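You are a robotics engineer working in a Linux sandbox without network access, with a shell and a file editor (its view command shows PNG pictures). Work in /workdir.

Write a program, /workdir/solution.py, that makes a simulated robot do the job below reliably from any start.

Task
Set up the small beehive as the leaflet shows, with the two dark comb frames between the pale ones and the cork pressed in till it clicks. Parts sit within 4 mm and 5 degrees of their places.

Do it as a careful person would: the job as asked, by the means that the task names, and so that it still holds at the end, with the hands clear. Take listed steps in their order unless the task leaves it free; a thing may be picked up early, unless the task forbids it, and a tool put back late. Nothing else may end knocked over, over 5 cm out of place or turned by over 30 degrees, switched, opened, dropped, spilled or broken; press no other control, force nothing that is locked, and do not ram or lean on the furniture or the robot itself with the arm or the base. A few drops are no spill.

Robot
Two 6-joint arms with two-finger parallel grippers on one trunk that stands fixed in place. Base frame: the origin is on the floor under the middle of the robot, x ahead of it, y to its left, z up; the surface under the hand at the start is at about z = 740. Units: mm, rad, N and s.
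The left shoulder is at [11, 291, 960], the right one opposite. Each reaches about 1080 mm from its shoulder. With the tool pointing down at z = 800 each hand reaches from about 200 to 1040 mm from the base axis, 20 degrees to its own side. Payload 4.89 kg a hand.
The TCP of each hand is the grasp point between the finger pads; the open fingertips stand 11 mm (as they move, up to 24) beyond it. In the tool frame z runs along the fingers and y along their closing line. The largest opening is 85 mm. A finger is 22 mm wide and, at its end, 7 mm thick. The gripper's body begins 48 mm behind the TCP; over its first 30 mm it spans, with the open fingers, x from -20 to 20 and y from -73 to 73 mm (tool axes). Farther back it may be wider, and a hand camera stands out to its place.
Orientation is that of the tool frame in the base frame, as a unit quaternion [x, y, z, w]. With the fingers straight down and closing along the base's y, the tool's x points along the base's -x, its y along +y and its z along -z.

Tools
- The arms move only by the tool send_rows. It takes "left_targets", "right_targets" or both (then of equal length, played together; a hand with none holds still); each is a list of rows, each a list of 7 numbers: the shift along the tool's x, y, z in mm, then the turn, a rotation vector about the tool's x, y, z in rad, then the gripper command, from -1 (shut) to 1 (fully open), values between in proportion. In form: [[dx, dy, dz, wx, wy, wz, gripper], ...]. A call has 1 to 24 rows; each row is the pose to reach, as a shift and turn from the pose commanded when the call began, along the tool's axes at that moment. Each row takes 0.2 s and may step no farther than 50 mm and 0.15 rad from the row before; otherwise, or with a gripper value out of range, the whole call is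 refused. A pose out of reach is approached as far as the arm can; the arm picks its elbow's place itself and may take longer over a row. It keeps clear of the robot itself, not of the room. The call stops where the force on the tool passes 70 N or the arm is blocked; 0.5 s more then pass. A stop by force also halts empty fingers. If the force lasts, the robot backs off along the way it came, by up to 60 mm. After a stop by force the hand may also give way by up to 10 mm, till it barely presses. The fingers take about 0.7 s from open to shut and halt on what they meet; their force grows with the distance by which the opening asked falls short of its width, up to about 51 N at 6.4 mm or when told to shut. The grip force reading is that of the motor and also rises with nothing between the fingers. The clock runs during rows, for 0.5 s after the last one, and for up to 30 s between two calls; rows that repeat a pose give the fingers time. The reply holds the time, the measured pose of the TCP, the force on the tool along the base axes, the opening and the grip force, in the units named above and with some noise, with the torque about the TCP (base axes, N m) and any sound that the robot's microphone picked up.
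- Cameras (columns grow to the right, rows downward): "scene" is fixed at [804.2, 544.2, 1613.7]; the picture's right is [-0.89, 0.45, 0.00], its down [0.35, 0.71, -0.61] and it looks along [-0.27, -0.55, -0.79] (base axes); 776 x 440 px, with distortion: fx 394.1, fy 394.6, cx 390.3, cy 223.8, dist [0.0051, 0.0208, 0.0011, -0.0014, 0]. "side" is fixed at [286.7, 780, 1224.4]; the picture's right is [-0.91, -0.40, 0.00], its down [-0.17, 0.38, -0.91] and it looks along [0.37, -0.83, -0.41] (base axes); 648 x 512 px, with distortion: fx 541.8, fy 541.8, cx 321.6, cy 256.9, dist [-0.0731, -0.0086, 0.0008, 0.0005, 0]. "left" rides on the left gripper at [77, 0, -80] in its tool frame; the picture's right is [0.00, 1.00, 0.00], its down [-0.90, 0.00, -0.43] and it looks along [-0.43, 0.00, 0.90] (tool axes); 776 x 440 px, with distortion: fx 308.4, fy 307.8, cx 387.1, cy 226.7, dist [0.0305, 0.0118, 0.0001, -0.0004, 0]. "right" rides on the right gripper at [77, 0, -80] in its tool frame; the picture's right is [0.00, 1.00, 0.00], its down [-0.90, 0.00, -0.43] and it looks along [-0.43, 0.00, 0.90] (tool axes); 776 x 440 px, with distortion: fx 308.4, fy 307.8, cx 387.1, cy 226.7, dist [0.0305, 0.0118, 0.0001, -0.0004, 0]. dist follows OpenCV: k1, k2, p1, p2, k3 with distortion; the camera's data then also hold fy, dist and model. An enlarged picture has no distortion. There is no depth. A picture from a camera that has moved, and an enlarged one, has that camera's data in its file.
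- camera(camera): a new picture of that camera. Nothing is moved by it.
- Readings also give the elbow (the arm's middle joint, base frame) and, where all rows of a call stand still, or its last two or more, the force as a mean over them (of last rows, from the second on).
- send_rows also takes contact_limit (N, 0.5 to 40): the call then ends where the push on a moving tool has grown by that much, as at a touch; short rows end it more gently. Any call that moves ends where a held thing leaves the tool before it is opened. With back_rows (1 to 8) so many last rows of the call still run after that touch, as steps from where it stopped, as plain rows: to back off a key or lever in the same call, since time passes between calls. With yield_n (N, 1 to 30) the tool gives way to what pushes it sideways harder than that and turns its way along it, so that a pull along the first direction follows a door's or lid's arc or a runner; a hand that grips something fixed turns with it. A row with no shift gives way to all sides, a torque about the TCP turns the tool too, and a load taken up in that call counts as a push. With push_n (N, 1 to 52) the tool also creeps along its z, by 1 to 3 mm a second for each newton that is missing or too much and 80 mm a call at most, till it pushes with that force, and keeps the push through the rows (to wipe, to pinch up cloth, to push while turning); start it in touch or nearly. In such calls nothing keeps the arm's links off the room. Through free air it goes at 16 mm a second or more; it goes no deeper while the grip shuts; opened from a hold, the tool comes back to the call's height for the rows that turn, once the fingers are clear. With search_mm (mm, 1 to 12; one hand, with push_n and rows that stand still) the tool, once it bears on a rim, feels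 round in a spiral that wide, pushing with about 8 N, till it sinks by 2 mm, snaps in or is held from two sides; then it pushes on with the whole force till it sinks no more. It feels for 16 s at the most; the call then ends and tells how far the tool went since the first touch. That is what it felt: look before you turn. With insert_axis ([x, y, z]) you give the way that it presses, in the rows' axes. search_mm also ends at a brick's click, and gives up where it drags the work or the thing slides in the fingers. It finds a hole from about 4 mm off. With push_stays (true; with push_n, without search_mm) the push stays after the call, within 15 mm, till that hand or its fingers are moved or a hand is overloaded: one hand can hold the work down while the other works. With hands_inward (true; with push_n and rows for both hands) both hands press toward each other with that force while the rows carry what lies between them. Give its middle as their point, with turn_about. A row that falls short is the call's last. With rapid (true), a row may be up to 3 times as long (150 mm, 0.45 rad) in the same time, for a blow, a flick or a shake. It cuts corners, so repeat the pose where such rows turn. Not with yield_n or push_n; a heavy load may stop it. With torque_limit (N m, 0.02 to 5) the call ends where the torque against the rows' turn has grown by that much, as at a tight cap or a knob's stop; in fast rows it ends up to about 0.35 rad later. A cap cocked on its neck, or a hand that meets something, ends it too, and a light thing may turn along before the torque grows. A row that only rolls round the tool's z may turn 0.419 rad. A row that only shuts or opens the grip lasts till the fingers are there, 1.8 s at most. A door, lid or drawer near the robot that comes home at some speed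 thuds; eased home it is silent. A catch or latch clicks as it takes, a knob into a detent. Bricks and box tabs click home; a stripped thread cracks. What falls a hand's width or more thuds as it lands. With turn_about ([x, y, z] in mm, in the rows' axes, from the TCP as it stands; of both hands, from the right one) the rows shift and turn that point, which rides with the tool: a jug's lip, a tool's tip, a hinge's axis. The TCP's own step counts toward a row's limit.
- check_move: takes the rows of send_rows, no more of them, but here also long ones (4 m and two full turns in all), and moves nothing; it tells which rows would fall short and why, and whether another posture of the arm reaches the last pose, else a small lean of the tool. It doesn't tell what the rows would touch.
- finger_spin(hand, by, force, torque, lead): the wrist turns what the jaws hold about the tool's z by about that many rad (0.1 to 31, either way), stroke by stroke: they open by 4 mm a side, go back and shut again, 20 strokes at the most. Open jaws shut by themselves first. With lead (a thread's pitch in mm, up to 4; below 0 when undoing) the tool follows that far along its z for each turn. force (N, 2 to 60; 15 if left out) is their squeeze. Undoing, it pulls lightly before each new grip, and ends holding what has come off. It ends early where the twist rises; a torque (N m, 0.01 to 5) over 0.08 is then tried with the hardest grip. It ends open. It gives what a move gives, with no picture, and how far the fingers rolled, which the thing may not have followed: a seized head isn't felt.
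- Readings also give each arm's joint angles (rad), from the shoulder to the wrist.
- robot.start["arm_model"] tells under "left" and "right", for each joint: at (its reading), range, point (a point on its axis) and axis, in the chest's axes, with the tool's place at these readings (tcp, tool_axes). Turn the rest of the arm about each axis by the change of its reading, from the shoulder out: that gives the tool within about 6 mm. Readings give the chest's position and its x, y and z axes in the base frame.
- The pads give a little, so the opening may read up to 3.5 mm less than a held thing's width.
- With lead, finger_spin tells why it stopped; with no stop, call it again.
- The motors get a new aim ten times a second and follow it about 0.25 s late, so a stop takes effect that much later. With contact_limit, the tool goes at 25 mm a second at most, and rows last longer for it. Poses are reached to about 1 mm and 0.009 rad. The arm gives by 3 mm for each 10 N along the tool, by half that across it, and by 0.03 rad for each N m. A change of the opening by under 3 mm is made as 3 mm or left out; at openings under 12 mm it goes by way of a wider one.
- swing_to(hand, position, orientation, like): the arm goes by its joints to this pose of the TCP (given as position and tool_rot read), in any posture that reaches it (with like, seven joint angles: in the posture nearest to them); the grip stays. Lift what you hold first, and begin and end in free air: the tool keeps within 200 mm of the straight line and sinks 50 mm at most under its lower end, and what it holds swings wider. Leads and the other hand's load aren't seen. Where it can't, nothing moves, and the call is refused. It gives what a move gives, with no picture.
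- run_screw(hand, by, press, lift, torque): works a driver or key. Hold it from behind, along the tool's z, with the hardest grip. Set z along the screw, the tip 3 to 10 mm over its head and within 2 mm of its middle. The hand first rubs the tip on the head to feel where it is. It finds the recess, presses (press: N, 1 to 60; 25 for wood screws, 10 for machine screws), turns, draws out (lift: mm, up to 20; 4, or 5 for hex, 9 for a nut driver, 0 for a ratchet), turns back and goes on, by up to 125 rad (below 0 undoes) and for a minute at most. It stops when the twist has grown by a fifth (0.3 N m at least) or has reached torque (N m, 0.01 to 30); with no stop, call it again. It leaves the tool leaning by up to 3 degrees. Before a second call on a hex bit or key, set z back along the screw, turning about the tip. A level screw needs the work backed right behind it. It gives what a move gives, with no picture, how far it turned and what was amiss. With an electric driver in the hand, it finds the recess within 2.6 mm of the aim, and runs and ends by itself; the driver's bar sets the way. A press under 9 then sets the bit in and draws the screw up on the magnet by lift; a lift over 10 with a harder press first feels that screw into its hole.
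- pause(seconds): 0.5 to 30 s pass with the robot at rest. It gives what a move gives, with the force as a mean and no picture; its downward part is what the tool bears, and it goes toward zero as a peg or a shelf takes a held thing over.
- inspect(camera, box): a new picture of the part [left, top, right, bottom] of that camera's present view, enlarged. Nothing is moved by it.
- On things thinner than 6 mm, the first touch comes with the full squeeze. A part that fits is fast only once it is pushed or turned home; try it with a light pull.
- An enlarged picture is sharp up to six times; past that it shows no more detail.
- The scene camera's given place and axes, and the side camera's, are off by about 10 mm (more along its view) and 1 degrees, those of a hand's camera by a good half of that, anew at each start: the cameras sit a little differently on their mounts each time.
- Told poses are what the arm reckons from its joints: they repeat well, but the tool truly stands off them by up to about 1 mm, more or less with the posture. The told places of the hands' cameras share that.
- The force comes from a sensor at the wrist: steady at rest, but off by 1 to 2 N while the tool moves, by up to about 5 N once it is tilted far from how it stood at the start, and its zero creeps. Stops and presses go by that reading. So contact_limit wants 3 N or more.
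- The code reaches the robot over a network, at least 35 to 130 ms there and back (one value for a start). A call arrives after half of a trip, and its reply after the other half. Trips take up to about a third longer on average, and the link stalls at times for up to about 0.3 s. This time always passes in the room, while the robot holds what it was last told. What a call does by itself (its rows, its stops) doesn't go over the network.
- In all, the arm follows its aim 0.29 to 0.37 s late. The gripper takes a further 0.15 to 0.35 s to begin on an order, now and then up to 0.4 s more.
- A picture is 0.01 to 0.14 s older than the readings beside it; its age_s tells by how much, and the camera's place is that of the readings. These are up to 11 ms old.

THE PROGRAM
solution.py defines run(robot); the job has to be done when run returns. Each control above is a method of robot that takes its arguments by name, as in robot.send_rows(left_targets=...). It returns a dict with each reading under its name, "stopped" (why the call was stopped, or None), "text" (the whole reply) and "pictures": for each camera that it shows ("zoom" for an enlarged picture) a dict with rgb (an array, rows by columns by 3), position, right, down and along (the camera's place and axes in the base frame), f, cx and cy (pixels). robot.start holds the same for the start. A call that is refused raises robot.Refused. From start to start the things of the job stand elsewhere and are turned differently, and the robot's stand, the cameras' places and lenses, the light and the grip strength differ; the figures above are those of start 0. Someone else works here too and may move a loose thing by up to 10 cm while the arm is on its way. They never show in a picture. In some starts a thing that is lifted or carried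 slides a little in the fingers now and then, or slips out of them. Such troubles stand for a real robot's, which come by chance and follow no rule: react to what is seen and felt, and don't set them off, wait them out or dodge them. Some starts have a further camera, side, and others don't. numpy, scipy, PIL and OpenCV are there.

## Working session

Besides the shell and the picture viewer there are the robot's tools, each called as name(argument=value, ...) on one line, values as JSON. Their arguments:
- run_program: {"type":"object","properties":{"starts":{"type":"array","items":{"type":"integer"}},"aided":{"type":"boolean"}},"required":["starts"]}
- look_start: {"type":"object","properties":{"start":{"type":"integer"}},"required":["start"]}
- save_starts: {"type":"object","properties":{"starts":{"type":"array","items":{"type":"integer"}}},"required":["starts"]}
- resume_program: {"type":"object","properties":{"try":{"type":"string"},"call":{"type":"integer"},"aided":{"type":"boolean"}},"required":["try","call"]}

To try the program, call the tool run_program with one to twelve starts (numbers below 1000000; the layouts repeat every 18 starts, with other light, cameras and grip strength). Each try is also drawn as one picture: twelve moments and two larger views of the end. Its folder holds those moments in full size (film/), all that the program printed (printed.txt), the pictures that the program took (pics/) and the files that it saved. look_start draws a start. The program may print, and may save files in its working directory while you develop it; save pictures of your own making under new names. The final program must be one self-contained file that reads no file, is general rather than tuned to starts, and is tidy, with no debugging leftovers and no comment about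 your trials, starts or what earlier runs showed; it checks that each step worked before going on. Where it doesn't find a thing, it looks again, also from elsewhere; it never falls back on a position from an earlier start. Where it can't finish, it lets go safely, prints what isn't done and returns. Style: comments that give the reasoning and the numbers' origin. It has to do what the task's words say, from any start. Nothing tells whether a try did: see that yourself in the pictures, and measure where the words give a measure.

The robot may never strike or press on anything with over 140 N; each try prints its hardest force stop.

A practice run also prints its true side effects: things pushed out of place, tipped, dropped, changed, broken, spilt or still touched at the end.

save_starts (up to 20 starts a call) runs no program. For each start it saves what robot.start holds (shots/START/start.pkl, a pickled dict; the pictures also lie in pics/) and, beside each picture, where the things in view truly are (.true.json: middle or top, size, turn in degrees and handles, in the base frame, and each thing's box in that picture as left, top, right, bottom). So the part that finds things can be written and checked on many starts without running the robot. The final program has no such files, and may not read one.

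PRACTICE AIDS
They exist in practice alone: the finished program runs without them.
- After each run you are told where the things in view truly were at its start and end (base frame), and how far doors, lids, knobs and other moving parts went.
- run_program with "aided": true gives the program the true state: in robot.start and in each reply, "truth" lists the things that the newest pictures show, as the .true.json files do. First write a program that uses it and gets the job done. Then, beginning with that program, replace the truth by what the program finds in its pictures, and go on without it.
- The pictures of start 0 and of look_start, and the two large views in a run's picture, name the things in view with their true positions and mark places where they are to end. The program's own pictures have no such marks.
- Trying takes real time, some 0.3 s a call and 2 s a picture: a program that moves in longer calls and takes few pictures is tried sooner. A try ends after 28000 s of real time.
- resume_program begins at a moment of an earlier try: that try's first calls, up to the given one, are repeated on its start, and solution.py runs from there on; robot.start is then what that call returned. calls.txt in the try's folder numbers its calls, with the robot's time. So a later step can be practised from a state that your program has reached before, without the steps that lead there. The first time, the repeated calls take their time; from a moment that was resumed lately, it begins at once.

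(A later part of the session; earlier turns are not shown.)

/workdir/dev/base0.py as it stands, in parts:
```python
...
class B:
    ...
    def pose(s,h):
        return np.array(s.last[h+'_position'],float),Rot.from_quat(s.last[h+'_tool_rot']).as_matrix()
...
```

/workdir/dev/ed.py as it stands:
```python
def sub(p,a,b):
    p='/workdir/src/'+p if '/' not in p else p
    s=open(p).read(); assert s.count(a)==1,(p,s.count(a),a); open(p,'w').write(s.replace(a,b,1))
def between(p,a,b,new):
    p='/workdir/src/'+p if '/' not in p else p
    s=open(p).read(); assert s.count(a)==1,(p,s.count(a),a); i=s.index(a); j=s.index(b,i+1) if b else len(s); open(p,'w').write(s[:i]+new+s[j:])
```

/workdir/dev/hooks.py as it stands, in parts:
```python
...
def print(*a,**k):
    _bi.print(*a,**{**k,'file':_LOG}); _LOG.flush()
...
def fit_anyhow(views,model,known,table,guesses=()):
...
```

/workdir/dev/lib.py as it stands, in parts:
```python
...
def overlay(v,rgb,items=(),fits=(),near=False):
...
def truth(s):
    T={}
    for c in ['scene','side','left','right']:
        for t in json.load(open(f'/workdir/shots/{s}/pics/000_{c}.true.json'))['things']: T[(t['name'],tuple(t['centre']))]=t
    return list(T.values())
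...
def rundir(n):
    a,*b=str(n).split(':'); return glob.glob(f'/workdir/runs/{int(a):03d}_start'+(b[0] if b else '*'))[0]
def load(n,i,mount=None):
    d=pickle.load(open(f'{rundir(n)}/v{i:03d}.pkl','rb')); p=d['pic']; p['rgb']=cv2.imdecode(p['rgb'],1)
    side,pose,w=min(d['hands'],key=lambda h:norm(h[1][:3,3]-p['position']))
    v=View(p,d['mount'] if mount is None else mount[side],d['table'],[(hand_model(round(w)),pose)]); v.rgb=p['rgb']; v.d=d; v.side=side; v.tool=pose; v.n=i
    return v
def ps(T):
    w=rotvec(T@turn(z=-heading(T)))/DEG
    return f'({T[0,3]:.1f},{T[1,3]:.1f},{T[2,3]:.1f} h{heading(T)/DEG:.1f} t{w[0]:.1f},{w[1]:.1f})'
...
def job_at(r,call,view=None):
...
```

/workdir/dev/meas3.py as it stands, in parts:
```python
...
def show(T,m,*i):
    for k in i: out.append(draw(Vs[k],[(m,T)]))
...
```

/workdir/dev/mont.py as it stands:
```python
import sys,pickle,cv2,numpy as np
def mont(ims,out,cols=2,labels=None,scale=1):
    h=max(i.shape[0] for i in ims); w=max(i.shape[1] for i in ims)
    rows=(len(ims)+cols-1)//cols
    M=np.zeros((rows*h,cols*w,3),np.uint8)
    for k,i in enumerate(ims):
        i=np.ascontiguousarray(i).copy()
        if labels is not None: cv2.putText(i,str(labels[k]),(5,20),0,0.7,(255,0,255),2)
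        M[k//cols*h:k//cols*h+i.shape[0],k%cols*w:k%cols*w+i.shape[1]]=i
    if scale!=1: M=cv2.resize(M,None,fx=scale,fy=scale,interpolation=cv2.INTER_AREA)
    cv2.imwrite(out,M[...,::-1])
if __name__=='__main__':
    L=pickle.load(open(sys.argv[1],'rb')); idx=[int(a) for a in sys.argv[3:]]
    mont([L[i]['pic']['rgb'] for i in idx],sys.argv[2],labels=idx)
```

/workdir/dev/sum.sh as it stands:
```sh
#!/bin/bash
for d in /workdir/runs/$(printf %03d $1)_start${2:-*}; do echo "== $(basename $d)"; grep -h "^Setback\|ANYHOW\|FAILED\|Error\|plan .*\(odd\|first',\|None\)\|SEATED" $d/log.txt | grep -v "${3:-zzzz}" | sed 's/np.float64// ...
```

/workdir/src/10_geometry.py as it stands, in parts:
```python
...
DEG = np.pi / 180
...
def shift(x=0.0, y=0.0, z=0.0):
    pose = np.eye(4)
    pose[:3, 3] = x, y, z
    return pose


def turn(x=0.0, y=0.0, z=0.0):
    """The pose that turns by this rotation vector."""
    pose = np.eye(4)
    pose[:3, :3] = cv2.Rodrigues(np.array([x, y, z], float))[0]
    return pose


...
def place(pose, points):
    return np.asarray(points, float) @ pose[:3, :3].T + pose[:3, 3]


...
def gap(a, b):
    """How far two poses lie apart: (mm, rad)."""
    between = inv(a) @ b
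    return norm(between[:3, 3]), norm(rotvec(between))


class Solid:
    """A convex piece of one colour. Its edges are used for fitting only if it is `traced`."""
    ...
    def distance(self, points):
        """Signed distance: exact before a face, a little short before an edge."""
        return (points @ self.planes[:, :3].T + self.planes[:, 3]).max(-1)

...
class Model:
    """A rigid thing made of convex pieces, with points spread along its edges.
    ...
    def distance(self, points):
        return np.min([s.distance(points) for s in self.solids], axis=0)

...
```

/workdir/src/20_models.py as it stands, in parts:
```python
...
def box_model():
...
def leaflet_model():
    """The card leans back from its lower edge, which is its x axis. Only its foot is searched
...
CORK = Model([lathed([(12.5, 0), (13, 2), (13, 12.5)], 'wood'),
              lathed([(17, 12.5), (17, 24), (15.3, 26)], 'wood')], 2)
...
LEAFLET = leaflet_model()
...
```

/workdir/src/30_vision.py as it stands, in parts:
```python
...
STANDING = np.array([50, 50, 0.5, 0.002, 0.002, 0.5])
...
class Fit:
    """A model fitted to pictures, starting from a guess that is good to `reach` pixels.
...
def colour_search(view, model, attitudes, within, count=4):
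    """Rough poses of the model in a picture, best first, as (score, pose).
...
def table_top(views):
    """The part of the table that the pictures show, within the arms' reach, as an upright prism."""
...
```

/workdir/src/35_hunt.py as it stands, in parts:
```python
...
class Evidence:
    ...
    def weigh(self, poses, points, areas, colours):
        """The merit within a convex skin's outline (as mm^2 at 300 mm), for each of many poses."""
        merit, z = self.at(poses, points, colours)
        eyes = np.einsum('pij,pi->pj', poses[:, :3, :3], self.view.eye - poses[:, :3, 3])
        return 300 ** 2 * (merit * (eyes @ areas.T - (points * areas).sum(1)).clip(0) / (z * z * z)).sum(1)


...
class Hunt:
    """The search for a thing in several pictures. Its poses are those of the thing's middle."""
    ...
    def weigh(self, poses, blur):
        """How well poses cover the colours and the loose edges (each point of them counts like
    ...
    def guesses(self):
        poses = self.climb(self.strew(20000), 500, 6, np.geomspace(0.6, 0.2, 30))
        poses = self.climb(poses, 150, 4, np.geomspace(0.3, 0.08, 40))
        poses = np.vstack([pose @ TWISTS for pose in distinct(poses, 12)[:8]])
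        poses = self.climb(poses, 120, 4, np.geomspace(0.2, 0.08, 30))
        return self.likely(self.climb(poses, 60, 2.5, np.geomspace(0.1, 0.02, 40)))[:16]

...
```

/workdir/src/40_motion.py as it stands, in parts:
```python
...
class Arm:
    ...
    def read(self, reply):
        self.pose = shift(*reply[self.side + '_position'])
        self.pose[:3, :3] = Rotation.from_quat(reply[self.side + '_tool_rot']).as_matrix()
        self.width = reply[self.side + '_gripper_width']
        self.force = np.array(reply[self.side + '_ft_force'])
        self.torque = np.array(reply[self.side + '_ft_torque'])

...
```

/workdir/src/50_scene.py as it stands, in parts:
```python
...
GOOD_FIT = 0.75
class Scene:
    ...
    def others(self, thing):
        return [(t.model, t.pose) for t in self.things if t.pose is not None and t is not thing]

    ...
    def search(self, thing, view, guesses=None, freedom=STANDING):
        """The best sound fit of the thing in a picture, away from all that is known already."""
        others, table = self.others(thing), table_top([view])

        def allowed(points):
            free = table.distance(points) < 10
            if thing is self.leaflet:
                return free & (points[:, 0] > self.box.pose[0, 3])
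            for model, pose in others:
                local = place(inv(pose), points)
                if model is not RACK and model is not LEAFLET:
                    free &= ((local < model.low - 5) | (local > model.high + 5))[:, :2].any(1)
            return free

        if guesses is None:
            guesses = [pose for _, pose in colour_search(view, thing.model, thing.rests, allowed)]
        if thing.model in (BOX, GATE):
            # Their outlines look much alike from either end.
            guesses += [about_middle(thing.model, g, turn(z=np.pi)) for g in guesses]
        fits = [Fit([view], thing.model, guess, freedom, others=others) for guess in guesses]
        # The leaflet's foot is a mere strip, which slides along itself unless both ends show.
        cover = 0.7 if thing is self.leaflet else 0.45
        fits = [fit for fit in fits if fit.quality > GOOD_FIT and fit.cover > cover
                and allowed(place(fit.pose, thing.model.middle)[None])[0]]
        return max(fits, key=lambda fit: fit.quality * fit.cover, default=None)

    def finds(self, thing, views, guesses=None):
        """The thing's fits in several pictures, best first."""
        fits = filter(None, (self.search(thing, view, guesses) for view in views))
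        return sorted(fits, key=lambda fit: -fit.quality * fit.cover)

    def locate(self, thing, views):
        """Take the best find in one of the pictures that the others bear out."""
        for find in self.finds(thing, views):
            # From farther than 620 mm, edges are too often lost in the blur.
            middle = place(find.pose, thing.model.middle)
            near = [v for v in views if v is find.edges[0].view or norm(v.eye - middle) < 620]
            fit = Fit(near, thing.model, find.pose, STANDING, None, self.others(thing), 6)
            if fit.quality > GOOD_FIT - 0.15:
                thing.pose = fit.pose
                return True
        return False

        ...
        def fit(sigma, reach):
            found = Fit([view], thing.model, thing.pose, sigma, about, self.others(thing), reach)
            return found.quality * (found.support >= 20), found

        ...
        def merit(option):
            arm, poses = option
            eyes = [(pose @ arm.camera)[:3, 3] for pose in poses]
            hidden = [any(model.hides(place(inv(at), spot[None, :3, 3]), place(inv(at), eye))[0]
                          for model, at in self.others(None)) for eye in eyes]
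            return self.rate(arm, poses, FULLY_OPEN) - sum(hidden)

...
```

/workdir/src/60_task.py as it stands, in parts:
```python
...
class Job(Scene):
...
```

```bash
cd /workdir && cat > /tmp/a.py <<'E'
exec(open('/workdir/dev/lib.py').read())
J=Job(FakeRobot); T={t.name:t for t in J.things}
vs=[load('34:10',i) for i in (128,129,130,131,132,133)]; P=vs[-1].d['poses']
for n,p in P.items(): print(n, None if p is None else ps(p))
tr=[t for v in vs for t in v.d['truth'] if t['name']=='cork']; print(tr[-1])
known=[(T[n].model,p) for n,p in P.items() if p is not None and n!='cork']
c=np.array(tr[-1]['centre'])
H=Hunt(vs,CORK,known,table_top(vs))
print('loose',len(H.loose),'near cork',(norm(H.loose-c,axis=1)<25).sum())
cl,n=np.unique((H.loose/50).round(),axis=0,return_counts=True); print([(tuple(a*50),b) for a,b in zip(cl.astype(int).tolist() and cl,n) if b>15])
G=H.guesses()
for g in G[:6]: print(ps(g),H.weigh((g@shift(*CORK.middle))[None],4))
best=max(((H.weigh(Q[None],4)[0],Q) for Q in [shift(*c)@turn(z=a*DEG)@turn(x=69*DEG) for a in range(0,360,10)]),key=lambda x:x[0]); print('true',best[0])
ims=[]
for v,e in zip(vs,H.evidence):
    im=overlay(v,v.rgb,[(CORK,best[1]@shift(*-CORK.middle))]+[(CORK,g) for g in G[:3]])
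    m=cv2.resize(e.merit[0][1:-1,1:-1],(776,440),interpolation=0)
    im[m>0.5]=(im[m>0.5]*0.5+np.array([0,0,127])).astype(np.uint8)
    ims.append(im)
mont(ims,'/workdir/pics/a.png',2)
E
python3 /tmp/a.py | sed 's/np.float64//g; s/np.int64//g' | cut -c1-300
```

```text
hive box (534.5,56.2,740.1 h109.8 t0.1,-0.1)
leaflet (742.0,315.6,741.9 h-88.0 t-0.0,-0.0)
stand (649.8,311.0,740.1 h0.0 t0.0,-0.0)
rack (609.0,-289.8,740.0 h90.0 t0.0,0.0)
first pale frame (609.0,-214.8,753.9 h90.0 t0.0,-0.1)
second pale frame (609.0,-314.8,753.8 h90.0 t0.0,-0.1)
first dark frame (609.0,-264.8,753.8 h90.0 t0.0,-0.1)
second dark frame (609.0,-364.8,753.8 h90.0 t0.0,-0.1)
feeder (509.4,125.7,752.2 h109.8 t0.1,-0.1)
gate (485.1,143.7,935.3 h44.0 t34.2,40.9)
crown board (534.2,55.9,856.1 h-70.2 t0.1,-0.1)
cork None
roof (451.4,337.1,740.5 h-4.6 t0.1,0.1)
{'name': 'cork', 'centre': [614.0, 363.0, 753.0], 'size': [34.0, 34.0, 26.0], 'yaw': -19.0, 'tilt': 0, 'foot_top_z': [740.0, 766.0]}
loose 1757 near cork 80
[(((550.0), (500.0), (900.0)), (19)), (((550.0), (500.0), (950.0)), (17)), (((550.0), (600.0), (900.0)), (17)), (((600.0), (350.0), (750.0)), (54)), (((600.0), (400.0), (750.0)), (21)), (((600.0), (450.0), (950.0)), (21)), (((600.0), (500.0), (900.0)), (23)), (((600.0), (600.0), (850.0)), (16)), (((
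(499.7,137.3,965.8 h73.0 t37.9,138.7) [6392.19]
(499.6,140.9,964.0 h98.2 t-32.6,143.5) [6343.86]
(498.8,138.2,965.0 h163.1 t149.4,-52.1) [6325.83]
(513.4,129.0,946.4 h-80.4 t-28.1,-34.4) [6319.87]
(497.7,137.3,966.2 h-31.1 t138.0,-87.2) [6309.85]
(495.1,136.1,965.2 h-134.1 t103.6,98.1) [6309.24]
true 2212.883250392646Traceback (most recent call last):
  File "/tmp/a.py", line 18, in <module>
    im[m>0.5]=(im[m>0.5]*0.5+np.array([0,0,127])).astype(np.uint8)
               ~~^^^^^^^
IndexError: boolean index did not match indexed array along axis 0; size of axis is 443 but size of corresponding boolean axis is 440
```

View /workdir/pics/a.png

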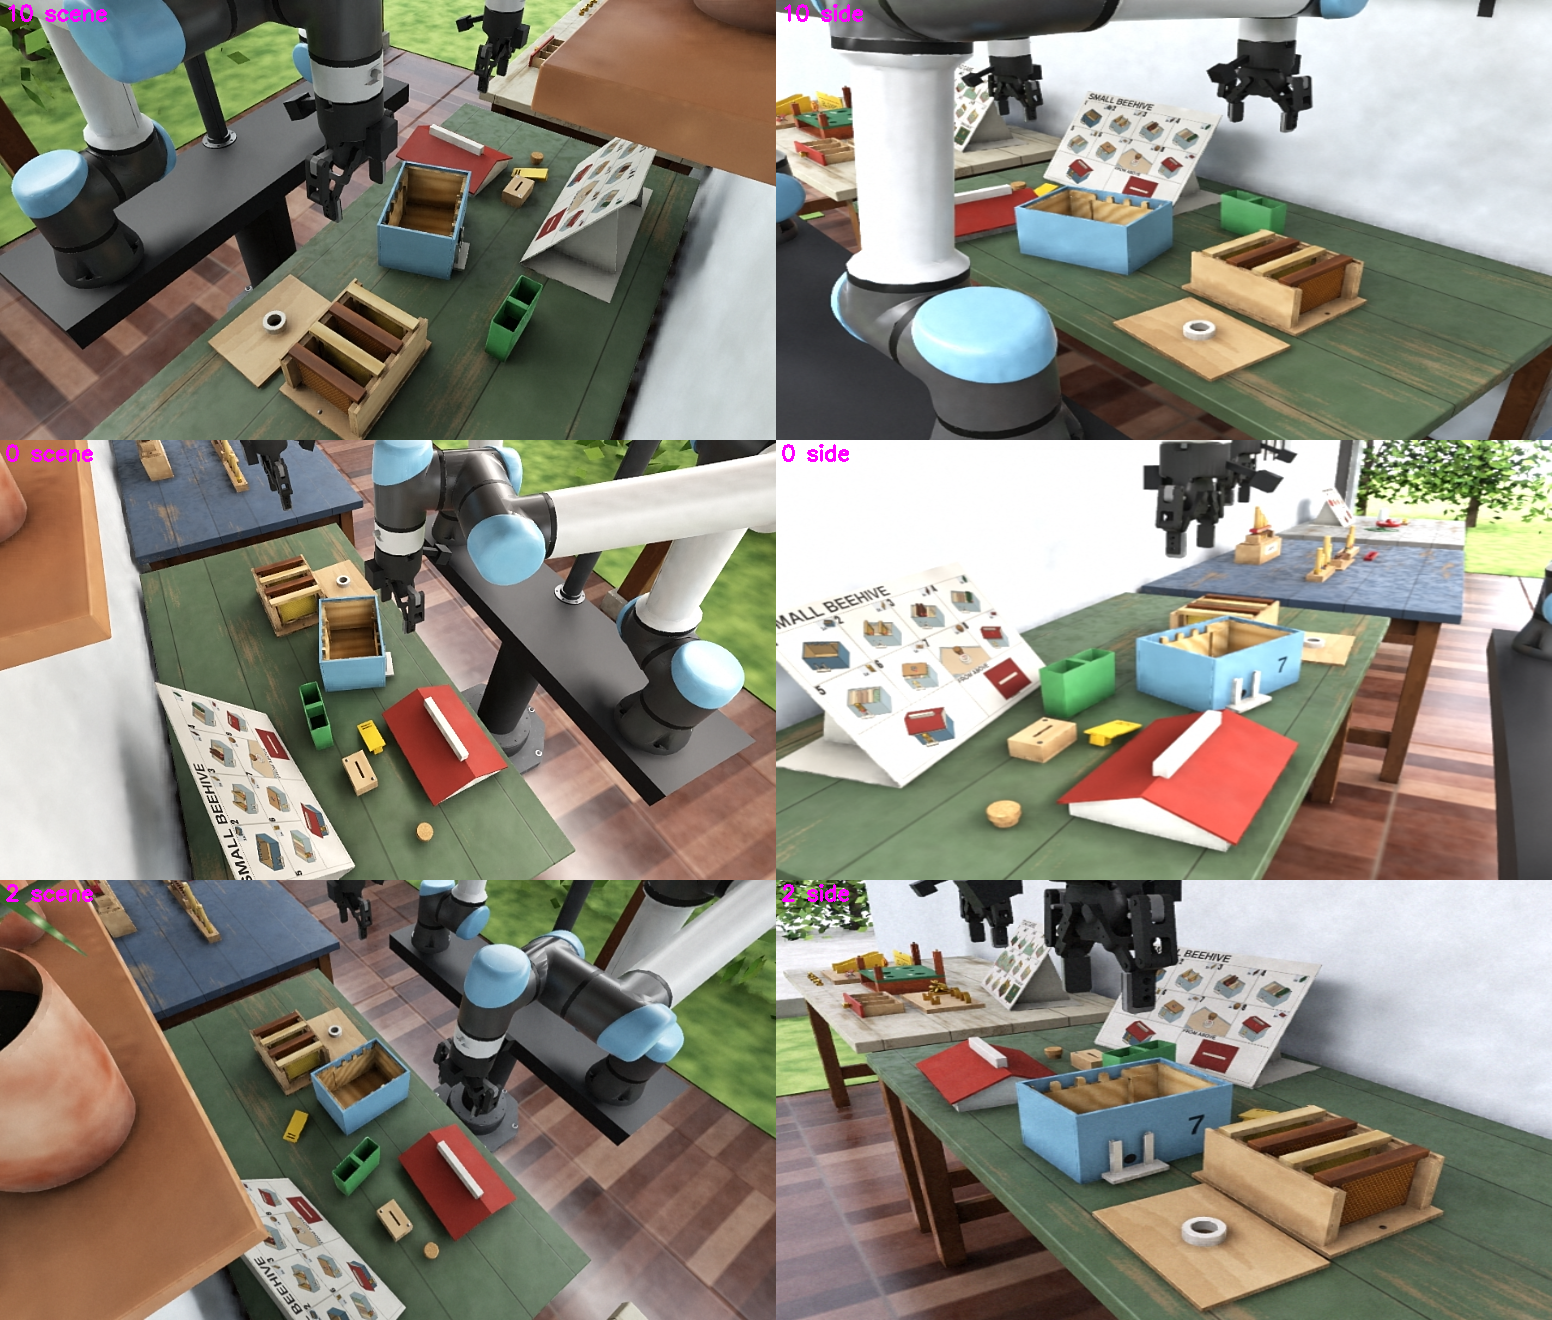

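```bash
cd /workdir && cat > /tmp/a.py <<'E'
exec(open('/workdir/dev/lib.py').read())
J=Job(FakeRobot); T={t.name:t for t in J.things}
for idx in ((128,129,130),(128,129,130,131,132,133),(131,132,133,134,135,136)):
    vs=[load('34:10',i) for i in idx]; P=vs[-1].d['poses']
    known=[(T[n].model,p) for n,p in P.items() if p is not None and n not in('cork','gate')]
    H=Hunt(vs,CORK,known,table_top(vs))
    L=place(inv(P['leaflet']),H.loose); t=L[:,2]/265; on=(abs(L[:,0])<220)&(abs(L[:,1]-190*t)<40)&(t>.1)
    print('loose',len(H.loose),'by leaflet',on.sum(),on.any() and np.percentile((L[:,1]-190*t)[on],(5,25,50,75,95)),on.any() and np.percentile(t[on],(5,50,95)))
    f,a=fit_anyhow(vs,CORK,known,table_top(vs)); print(idx,place(f.pose,CORK.middle),f.quality,f.cover,a)
E
python3 /tmp/a.py | cut -c1-300
```

```text
loose 240 by leaflet 113 [-28.9  -21.92 -19.79 -17.43  -7.84] [0.14 0.44 0.51]
(128, 129, 130) [613.58 364.21 762.75] 0.7068062827225131 0.6617647058823529 0.008540940740431324
loose 1806 by leaflet 919 [-27.66 -21.65 -19.56 -17.23 -10.96] [0.34 0.45 0.73]
(128, 129, 130, 131, 132, 133) [815.56 368.58 868.87] 0.45454545454545453 0.45454545454545453 0.7488215487929304
loose 2114 by leaflet 1705 [-35.46 -30.94 -25.71 -19.77 -13.85] [0.36 0.71 0.8 ]
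(131, 132, 133, 134, 135, 136) [857.97 369.16 937.64] 0.43902439024390244 0.36923076923076925 1.4142652127305209
```

```bash
cd /workdir && cat > /tmp/a.py <<'E'
exec(open('/workdir/dev/lib.py').read())
J=Job(FakeRobot); T={t.name:t for t in J.things}
for r in ('34:10','34:11','34:16','34:7','33:108','33:109','33:110','33:111','28:104','28:105','29:2'):
    vs=[load(r,i) for i in range(10)]; S=pickle.load(open(sorted(glob.glob(rundir(r)+'/state*.pkl'))[0],'rb'))
    M={s:a['mount'] for s,a in zip(('left','right'),S['arms'])}; vs=[load(r,i,M) for i in range(10)]
    P={n:d['pose'] for n,d in S['things'].items()}
    known=[(T[n].model,p) for n,p in P.items() if p is not None and n not in('cork','leaflet')]
    H=Hunt(vs,CORK,known,table_top(vs))
    L=place(inv(P['leaflet']),H.loose); t=L[:,2]/265; on=(abs(L[:,0])<200)&(abs(L[:,1]-170*t)<30)&(t>.1)
    tr=[t_ for v in vs for t_ in v.d['truth'] if t_['name']=='leaflet']
    if on.sum()>10:
        A=np.c_[t[on],np.ones(on.sum())]; w=np.ones(on.sum())
        for _ in range(20): c=np.linalg.lstsq(A*w[:,None],L[on,1]*w,rcond=None)[0]; w=1/np.sqrt(1+((A@c-L[on,1])/1.5)**2)
        print(r,on.sum(),c,np.percentile(t[on],(5,95)),tr and (tr[0]['size'],tr[0].get('foot_top_z')))
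E
python3 /tmp/a.py | cut -c1-300
```

```text
34:10 235 [186.34 -16.11] [0.33 0.82] ([420.0, 193.0, 265.0], [740.0, 1005.0])
34:11 210 [150.09  -2.73] [0.12 0.53] ([420.0, 193.0, 265.0], [740.0, 1005.0])
34:7 188 [141.     1.69] [0.22 0.51] ([420.0, 193.0, 265.0], [740.0, 1005.0])Traceback (most recent call last):
    m, n = a.shape[-2:]
    ^^^^
ValueError: not enough values to unpack (expected 2, got 0)

During handling of the above exception, another exception occurred:

Traceback (most recent call last):
  File "/tmp/a.py", line 9, in <module>
    L=place(inv(P['leaflet']),H.loose); t=L[:,2]/265; on=(abs(L[:,0])<200)&(abs(L[:,1]-170*t)<30)&(t>.1)
            ~~~^^^^^^^^^^^^^^
numpy.linalg.LinAlgError: 0-dimensional array given. Array must be at least two-dimensional
```

```bash
cd /workdir && cat > /tmp/b.py <<'E'
import pickle,glob,numpy as np
for d in sorted(glob.glob('runs/0[123][0-9]_start*')):
    s=sorted(glob.glob(d+'/state*.pkl'))
    if not s: continue
    S=pickle.load(open(s[0],'rb'))
    m=[n for n,t in S['things'].items() if t['pose'] is None]
    print(d[5:],s[0][-7:-4],m or '',end=' | ')
E
python3 /tmp/b.py; sed -i 's/^    L=place/    if P["leaflet"] is None: continue\n    L=place/' /tmp/a.py; sed -i "s/'34:10','34:11','34:16','34:7',//" /tmp/a.py; echo; python3 /tmp/a.py
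```

```text
011_start8 137  | 012_start8 173  | 013_start8 232  | 014_start0 028  | 014_start12 023  | 014_start13 034  | 014_start14 034  | 016_start18 024  | 016_start19 045  | 016_start20 024  | 016_start21 024  | 016_start22 025  | 016_start23 025  | 016_start25 025  | 016_start26 045  | 016_start27 025  | 016_start28 024  | 016_start29 024  | 018_start0 033  | 018_start15 063 ['gate'] | 018_start4 025  | 018_start8 063 ['leaflet'] | 019_start13 039  | 019_start15 031  | 019_start3 024  | 019_start9 025  | 020_start31 039  | 020_start33 031  | 020_start34 039  | 020_start35 025  | 022_start1 024  | 022_start15 031  | 022_start5 025  | 025_start100 024  | 025_start101 024  | 025_start102 024  | 025_start103 039  | 026_start102 161  | 027_start102 260  | 028_start104 024  | 028_start105 031  | 028_start106 024  | 028_start107 025  | 029_start2 024  | 029_start3 024  | 029_start4 025  | 029_start6 024  | 030_start2 249  | 031_start2 274  | 032_start2 249  | 033_start108 063 ['leaflet'] | 033_start109 024  | 033_start110 024  | 033_start111 024  | 034_start10 024  | 034_start11 024  | 034_start16 024  | 034_start7 025  | 
33:109 140 [151.17  -3.29] [0.18 0.53] []
33:110 56 [154.91  -4.38] [0.11 0.42] []
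33:111 54 [152.34  -4.32] [0.13 0.47] []
28:104 159 [149.44  -3.23] [0.12 0.58] []
28:105 253 [157.72  -1.06] [0.31 0.76] []
29:2 61 [159.71  -7.51] [0.12 0.58] []
```

```bash
cd /workdir && cat > /tmp/e.py <<'E'
exec(open('/workdir/dev/ed.py').read())
between('20_models.py','def leaflet_model():','BOX = box_model()','''def leaflet_model():
    """The card leans back by 30 degrees from its lower edge, which is its x axis, onto a prop.
    Only its foot is searched for, as its top is seen against the white wall or not at all; so
    that is known to 8 mm only."""
    foot = Solid([(x, 153 * t + dy, 265 * t) for x in (-210, 210) for dy in (0, 2) for t in (0, 0.15)],
                 'white')
    rest = Solid([(x, 153 * t + dy, 265 * t) for x in (-210, 210)
                  for t, dy in ((0.15, 0), (0.15, 2), (1, -8), (1, 8))], 'any', False)
    prop = Solid([(x, y, z) for x in (-150, 150) for y, z in ((15, 0), (193, 0), (130, 200))], 'any', False)
    card = Model([prop, rest, foot], 8)
    card.middle = foot.corners.mean(0)
    return card


''')
E
python3 /tmp/e.py; cat > /tmp/a.py <<'E'
exec(open('/workdir/dev/lib.py').read())
import multiprocessing as mp
def one(r):
    cv2.setNumThreads(1)
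    st=sorted(glob.glob(rundir(r)+'/state*.pkl'))[0]; call=int(st[-7:-4]); J=job_at(r,call)
    M={a.side:a.mount for a in J.arms}; vs=[]
    for i in range(30):
        v=load(r,i,M)
        if v.d['call']>call: break
        vs.append(v)
    old=J.leaflet.pose; J.leaflet.pose=None
    n=[v.n for v in vs if J.search(J.leaflet,v)]
    ok=J.locate(J.leaflet,vs[:10])
    return f'{r} {len(vs)} found in {n} {ok} {ok and ps(J.leaflet.pose)} old {old is not None and ps(old)}'
rs=[d[5:8]+':'+d[14:] for d in sorted(glob.glob('runs/0[23][0-9]_start*')) if int(d[5:8]) in (20,22,25,28,29,33,34)]+['18:8']
with mp.get_context('fork').Pool(2) as p:
    for s in p.imap(one,rs): print(s)
E
python3 /tmp/a.py | cut -c1-200
```

```text
020:31 16 found in [13, 15] False False old (866.1,193.4,740.4 h-77.5 t-0.0,0.0)
020:33 14 found in [0, 4] True (776.7,227.4,742.7 h-80.2 t-0.1,-0.1) old (776.9,227.3,742.4 h-80.3 t-0.1,-0.0)
020:34 16 found in [15] False False old (865.6,268.1,740.1 h-80.6 t-0.0,0.0)
020:35 11 found in [0, 6] True (760.3,179.2,742.4 h-82.1 t-0.2,-0.1) old (760.1,179.2,742.8 h-82.1 t-0.2,-0.0)
022:1 11 found in [0, 6] True (816.5,208.6,742.7 h-80.2 t-0.4,-0.1) old (816.3,211.9,742.4 h-79.8 t0.1,0.0)
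022:15 14 found in [0, 6, 13] True (774.0,227.7,743.5 h-80.1 t-0.1,-0.0) old (774.1,227.5,743.5 h-80.2 t-0.2,-0.0)
022:5 11 found in [1, 4] True (827.5,193.7,741.0 h-80.0 t0.4,0.0) old (826.6,202.0,740.2 h-80.4 t-0.3,-0.0)
025:100 11 found in [0, 6] True (742.0,314.1,741.3 h-88.2 t-0.2,-0.1) old (742.3,314.1,741.2 h-88.1 t-0.1,-0.0)
025:101 11 found in [0, 6] True (740.6,171.0,741.7 h-88.1 t0.0,-0.0) old (740.2,171.0,742.8 h-88.0 t-0.1,0.0)
025:102 11 found in [9] True (826.0,214.9,740.9 h-79.9 t-0.0,-0.0) old (825.6,214.5,741.4 h-79.7 t0.1,-0.0)
025:103 16 found in [15] False False old (862.7,193.3,740.4 h-78.0 t-0.0,0.0)
028:104 11 found in [0] True (875.2,267.2,741.2 h-79.9 t0.0,-0.0) old (875.6,266.1,741.0 h-80.0 t-0.1,-0.0)
028:105 14 found in [0, 6, 13] True (775.3,228.0,742.4 h-80.1 t0.1,0.0) old (775.3,229.6,741.9 h-80.1 t0.1,0.0)
028:106 11 found in [] False False old (866.7,265.4,740.6 h-80.8 t0.0,-0.0)
028:107 11 found in [0, 6] True (762.1,178.5,743.0 h-82.0 t-0.3,-0.1) old (761.9,178.5,743.6 h-82.0 t-0.3,-0.0)
029:2 11 found in [0, 3, 8] True (925.3,316.4,741.0 h-80.2 t-0.3,-0.0) old (925.9,315.9,740.2 h-80.0 t-0.1,-0.0)
029:3 11 found in [0, 6] True (775.6,258.7,742.5 h-80.3 t0.1,0.0) old (775.5,262.7,741.5 h-80.3 t0.1,0.0)
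029:4 11 found in [0, 3, 4, 7, 8] True (924.5,266.8,741.3 h-79.9 t0.2,0.0) old (923.6,275.8,740.8 h-80.2 t-0.2,-0.0)
029:6 11 found in [0, 3, 6, 8] True (809.0,316.6,738.6 h-83.2 t0.1,-0.0) old (809.7,308.6,740.0 h-83.4 t0.0,-0.0)
033:108 23 found in [0] True (816.6,166.5,741.7 h-82.0 t-0.2,-0.1) old False
033:109 11 found in [6] True (816.2,210.2,742.3 h-80.2 t0.1,-0.0) old (816.7,211.4,742.3 h-80.0 t0.1,0.0)
033:110 11 found in [0, 3, 8] True (924.6,316.3,740.4 h-80.0 t-0.2,-0.0) old (925.0,315.5,740.2 h-79.9 t-0.1,0.0)
033:111 11 found in [0, 6] True (776.6,258.6,742.4 h-80.3 t-0.0,-0.0) old (776.9,257.8,742.3 h-80.4 t-0.2,-0.0)
034:10 11 found in [0, 6] True (741.9,315.2,741.9 h-88.0 t-0.0,-0.0) old (742.0,315.6,741.9 h-88.0 t-0.0,-0.0)
034:11 11 found in [0, 6] True (740.4,171.2,742.9 h-88.1 t-0.2,-0.0) old (741.0,163.0,742.4 h-87.9 t0.2,0.0)
034:16 11 found in [6] True (865.9,265.6,740.6 h-80.8 t0.1,-0.0) old (865.2,270.5,740.4 h-80.7 t0.2,-0.0)
034:7 11 found in [0, 3, 4, 6, 7, 8] True (768.2,329.3,741.1 h-81.9 t0.1,-0.0) old (768.3,328.5,740.7 h-81.9 t-0.1,-0.0)
18:8 23 found in [] False False old False
```

```bash
cd /workdir && cat > /tmp/a.py <<'E'
exec(open('/workdir/dev/lib.py').read())
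ims=[]
for r,ref in (('28:106',(866,265.5,-80.8)),('18:8',None),('20:31',(866,193.4,-77.6))):
    st=sorted(glob.glob(rundir(r)+'/state*.pkl'))[0]; call=int(st[-7:-4]); J=job_at(r,call)
    M={a.side:a.mount for a in J.arms}; vs=[load(r,i,M) for i in range(10)]
    J.leaflet.pose=None
    if ref is None:
        t=[t for t in truth(8) if t['name']=='leaflet'][0]; print(t); h=(t['yaw']-(180 if t['yaw']>0 else 0))
        P=shift(*t['centre'][:2],740)@turn(z=h*DEG)@shift(y=-93)
    else: P=shift(*ref[:2],740)@turn(z=ref[2]*DEG)
    for v in vs:
        f=Fit([v],LEAFLET,P,STANDING,others=J.others(J.leaflet))
        if f.cover>.3:
            cs=colour_search(v,LEAFLET,J.leaflet.rests,lambda p:(table_top([v]).distance(p)<10)&(p[:,0]>J.box.pose[0,3]))
            print(r,v.n,round(f.quality,2),round(f.cover,2),ps(f.pose),[(round(s,2),round(gap(p,P)[0])) for s,p in cs])
            if v.n in (0,6): ims.append(cv2.resize(overlay(v,v.rgb,[(LEAFLET,f.pose)],[f]),(776,440)))
mont(ims,'/workdir/pics/a.png',2)
E
python3 /tmp/a.py | cut -c1-200
```

```text
28:106 0 0.88 0.68 (865.7,271.3,739.8 h-81.0 t0.0,-0.0) [(0.64, 33), (0.57, 186), (0.53, 97), (0.52, 17)]
28:106 1 1.0 0.6 (867.9,263.6,740.0 h-81.0 t0.0,-0.0) [(0.57, 131), (0.46, 127), (0.43, 169), (0.37, 118)]
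28:106 4 1.0 0.59 (865.8,266.5,741.4 h-80.3 t0.3,0.1) [(0.43, 19), (0.43, 1), (0.42, 33), (0.41, 55)]
28:106 5 1.0 0.56 (865.8,271.6,740.1 h-80.9 t-0.0,0.0) [(0.28, 507), (0.27, 495)]
28:106 6 1.0 0.71 (865.6,269.6,740.8 h-80.5 t0.3,0.1) [(0.52, 182), (0.5, 166), (0.44, 177), (0.43, 151)]
28:106 8 0.93 0.43 (866.8,270.0,740.1 h-80.7 t0.0,0.0) [(0.49, 100), (0.35, 124), (0.26, 32), (0.26, 54)]
28:106 9 1.0 0.59 (865.5,267.8,741.8 h-80.1 t0.5,0.1) [(0.57, 544), (0.43, 95), (0.43, 71), (0.42, 577)]
{'name': 'leaflet', 'centre': [959.0, 294.0, 873.0], 'size': [420.0, 193.0, 265.0], 'yaw': -82.0, 'tilt': 0, 'foot_top_z': [740.0, 1005.0], 'box': [614, 264, 826, 477]}
18:8 0 0.98 0.67 (865.8,280.3,739.9 h-81.9 t0.0,-0.0) [(0.62, 35), (0.57, 19), (0.51, 155), (0.5, 22)]
18:8 1 0.53 0.31 (866.8,273.1,740.0 h-78.7 t0.0,0.0) [(0.44, 110), (0.4, 135), (0.38, 160), (0.36, 193)]
18:8 2 0.85 0.35 (864.0,280.6,740.0 h-81.8 t-0.0,0.0) []
18:8 4 0.97 0.57 (864.6,280.9,742.7 h-81.3 t0.6,0.1) [(0.58, 3), (0.54, 14), (0.52, 147), (0.47, 58)]
18:8 5 0.72 0.33 (864.2,283.2,740.1 h-82.0 t-0.0,0.0) []
18:8 6 1.0 0.67 (865.0,283.4,740.7 h-81.5 t0.3,0.1) [(0.5, 157), (0.44, 145), (0.4, 329), (0.4, 140)]
18:8 7 0.93 0.43 (864.6,280.7,740.0 h-81.7 t-0.0,0.0) []
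18:8 8 0.94 0.73 (865.6,282.8,740.0 h-81.8 t0.0,0.0) [(0.44, 86), (0.4, 127), (0.39, 83), (0.38, 15)]
18:8 9 0.97 0.59 (864.8,280.7,742.0 h-81.3 t0.4,0.1) [(0.57, 3), (0.54, 153), (0.49, 458), (0.45, 25)]
20:31 0 1.0 0.56 (863.1,191.7,739.9 h-77.8 t-0.0,-0.0) [(0.53, 184), (0.49, 80), (0.48, 155), (0.48, 28)]
20:31 1 1.0 0.73 (864.6,189.2,740.0 h-77.7 t0.0,-0.0) [(0.58, 63), (0.48, 97), (0.47, 112), (0.46, 76)]
20:31 4 1.0 0.56 (862.8,191.8,742.6 h-77.0 t0.4,0.1) [(0.55, 226), (0.52, 246), (0.49, 265), (0.43, 9)]
20:31 6 1.0 0.63 (862.8,193.5,741.0 h-77.6 t0.3,0.1) [(0.62, 139), (0.61, 138), (0.6, 144), (0.44, 149)]
20:31 8 0.95 0.56 (864.6,193.5,740.4 h-77.8 t0.1,0.0) [(0.42, 151), (0.3, 62), (0.29, 30), (0.27, 60)]
20:31 9 0.89 0.5 (865.0,192.8,742.8 h-76.8 t0.4,0.1) [(0.37, 242), (0.36, 235), (0.34, 116), (0.34, 9)]
```

View /workdir/pics/a.png

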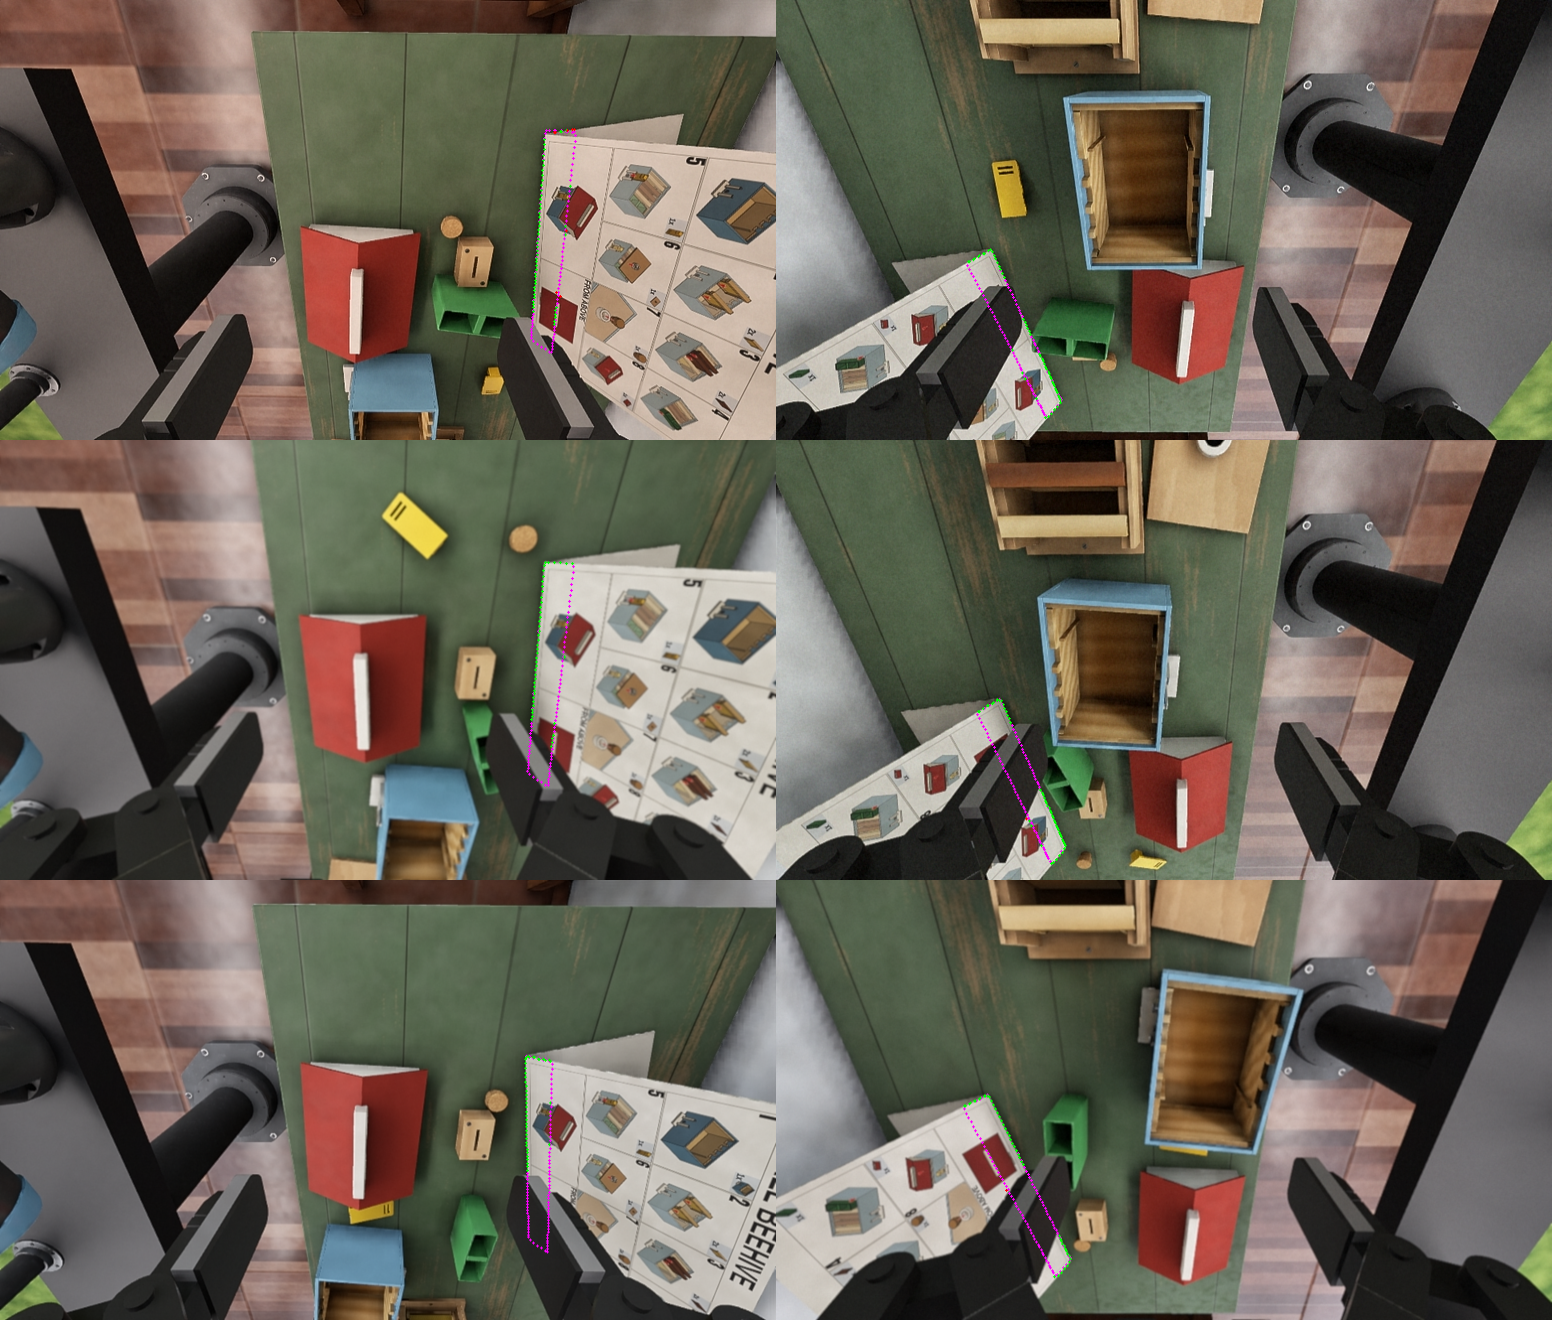

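```bash
cd /workdir && cat > /tmp/e.py <<'E'
exec(open('/workdir/dev/ed.py').read())
sub('50_scene.py',"""        others, table = self.others(thing), table_top([view])

        def allowed(points):
            free = table.distance(points) < 10
            if thing is self.leaflet:
                return free & (points[:, 0] > self.box.pose[0, 3])
""","""        others = self.others(thing)

        def allowed(points):
            if thing is self.leaflet:
                # The white wall along the table's edge looks just like its foot.
                return (self.table.distance(points) < -100) & (points[:, 0] > self.box.pose[0, 3])
            free = self.table.distance(points) < 10
""")
sub('50_scene.py',"""        # The leaflet's foot is a mere strip, which slides along itself unless both ends show.
        cover = 0.7 if thing is self.leaflet else 0.45
        fits = [fit for fit in fits if fit.quality > GOOD_FIT and fit.cover > cover
""","""        fits = [fit for fit in fits if fit.quality > GOOD_FIT and fit.cover > 0.45
""")
sub('50_scene.py',"""        for find in self.finds(thing, views):
""","""        # The leaflet's foot is a mere strip, which slides along itself unless its ends show.
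        slides = range(-220, 221, 20) if thing is self.leaflet else [0]
        for find in self.finds(thing, views):
""")
sub('50_scene.py',"""            fit = Fit(near, thing.model, find.pose, STANDING, None, self.others(thing), 6)
""","""            fit = max((Fit(near, thing.model, find.pose @ shift(x), STANDING, None, self.others(thing), 6)
                       for x in slides), key=lambda fit: fit.support - fit.missed)
""")
E
python3 /tmp/e.py; cat > dev/t_leaf.py <<'E'
exec(open('/workdir/dev/lib.py').read())
import multiprocessing as mp
def one(r):
    cv2.setNumThreads(1)
    st=sorted(glob.glob(rundir(r)+'/state*.pkl'))[0]; call=int(st[-7:-4]); J=job_at(r,call)
    M={a.side:a.mount for a in J.arms}; vs=[load(r,i,M) for i in range(10)]
    for t in J.things:
        if t not in (J.box,J.roof,J.feeder): t.pose=None
    t0=time.time(); ok=J.locate(J.leaflet,vs)
    t=[t for t in truth(int(r.split(':')[1])%18) if t['name']=='leaflet'][0]; h=(t['yaw']-(180 if t['yaw']>0 else 0))
    P=shift(*t['centre'][:2],740)@turn(z=h*DEG)@shift(y=-94)
    return f'{r} {time.time()-t0:.0f}s {ok and (inv(P)@J.leaflet.pose)[:2,3].round()}'
rs=[d[5:8]+':'+d[14:] for d in sorted(glob.glob('runs/0[23][0-9]_start*')) if int(d[5:8]) in (20,22,25,28,29,33,34)]+['18:8']
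with mp.get_context('fork').Pool(2) as p:
    print(' | '.join(p.imap(one,rs)))
E
python3 dev/t_leaf.py
```

```text
multiprocessing.pool.RemoteTraceback: 
"""
Traceback (most recent call last):
  File "/workdir/dev/t_leaf.py", line 10, in one
    t=[t for t in truth(int(r.split(':')[1])%18) if t['name']=='leaflet'][0]; h=(t['yaw']-(180 if t['yaw']>0 else 0))
      ~~~~~~~~~~~~~~~~~~~~~~~~~~~~~~~~~~~~~~~~~~~~~~~~~~~~~~~~~~~~~~~~~~~^^^
IndexError: list index out of range
"""

The above exception was the direct cause of the following exception:

Traceback (most recent call last):
  File "/workdir/dev/t_leaf.py", line 15, in <module>
    print(' | '.join(p.imap(one,rs)))
          ~~~~~~~~~~^^^^^^^^^^^^^^^^
IndexError: list index out of range
```

```bash
cd /workdir && sed -i "s/^    t=\[t for t in truth(\(.*\)\]\[0\]; h=/    t=[t for t in truth(\1]\n    if not t: return f'{r} {ok and ps(J.leaflet.pose)}'\n    t=t[0]; h=/" dev/t_leaf.py && timeout 570 python3 dev/t_leaf.py
```

```text
020:31 (862.6,191.1,742.7 h-77.6 t0.2,0.0) | 020:33 3s [0. 0.] | 020:34 2s [-0. -3.] | 020:35 3s [ 0. -3.] | 022:1 (816.5,208.6,742.7 h-80.2 t-0.4,-0.1) | 022:15 3s [-0. -2.] | 022:5 2s [-1. -1.] | 025:100 3s [-1. -2.] | 025:101 2s [ 1. -0.] | 025:102 2s [2. 0.] | 025:103 (863.2,190.0,740.7 h-77.7 t-0.0,-0.0) | 028:104 2s [-0. -0.] | 028:105 3s [-1. -1.] | 028:106 2s [ 0. -1.] | 028:107 3s [ 1. -1.] | 029:2 (925.3,316.4,741.0 h-80.2 t-0.3,-0.0) | 029:3 3s [-0. -2.] | 029:4 (925.9,264.7,740.1 h-80.0 t0.1,0.0) | 029:6 (809.1,310.5,740.0 h-83.4 t0.0,-0.0) | 033:108 3s [ 1. -1.] | 033:109 (816.2,210.2,742.3 h-80.2 t0.1,-0.0) | 033:110 (924.7,316.3,740.3 h-80.0 t-0.2,-0.1) | 033:111 3s [-0. -1.] | 034:10 3s [-2. -2.] | 034:11 2s [ 0. -1.] | 034:16 2s [ 0. -1.] | 034:7 3s [ 0. -2.] | 18:8 3s [ 0.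 -2.]
```

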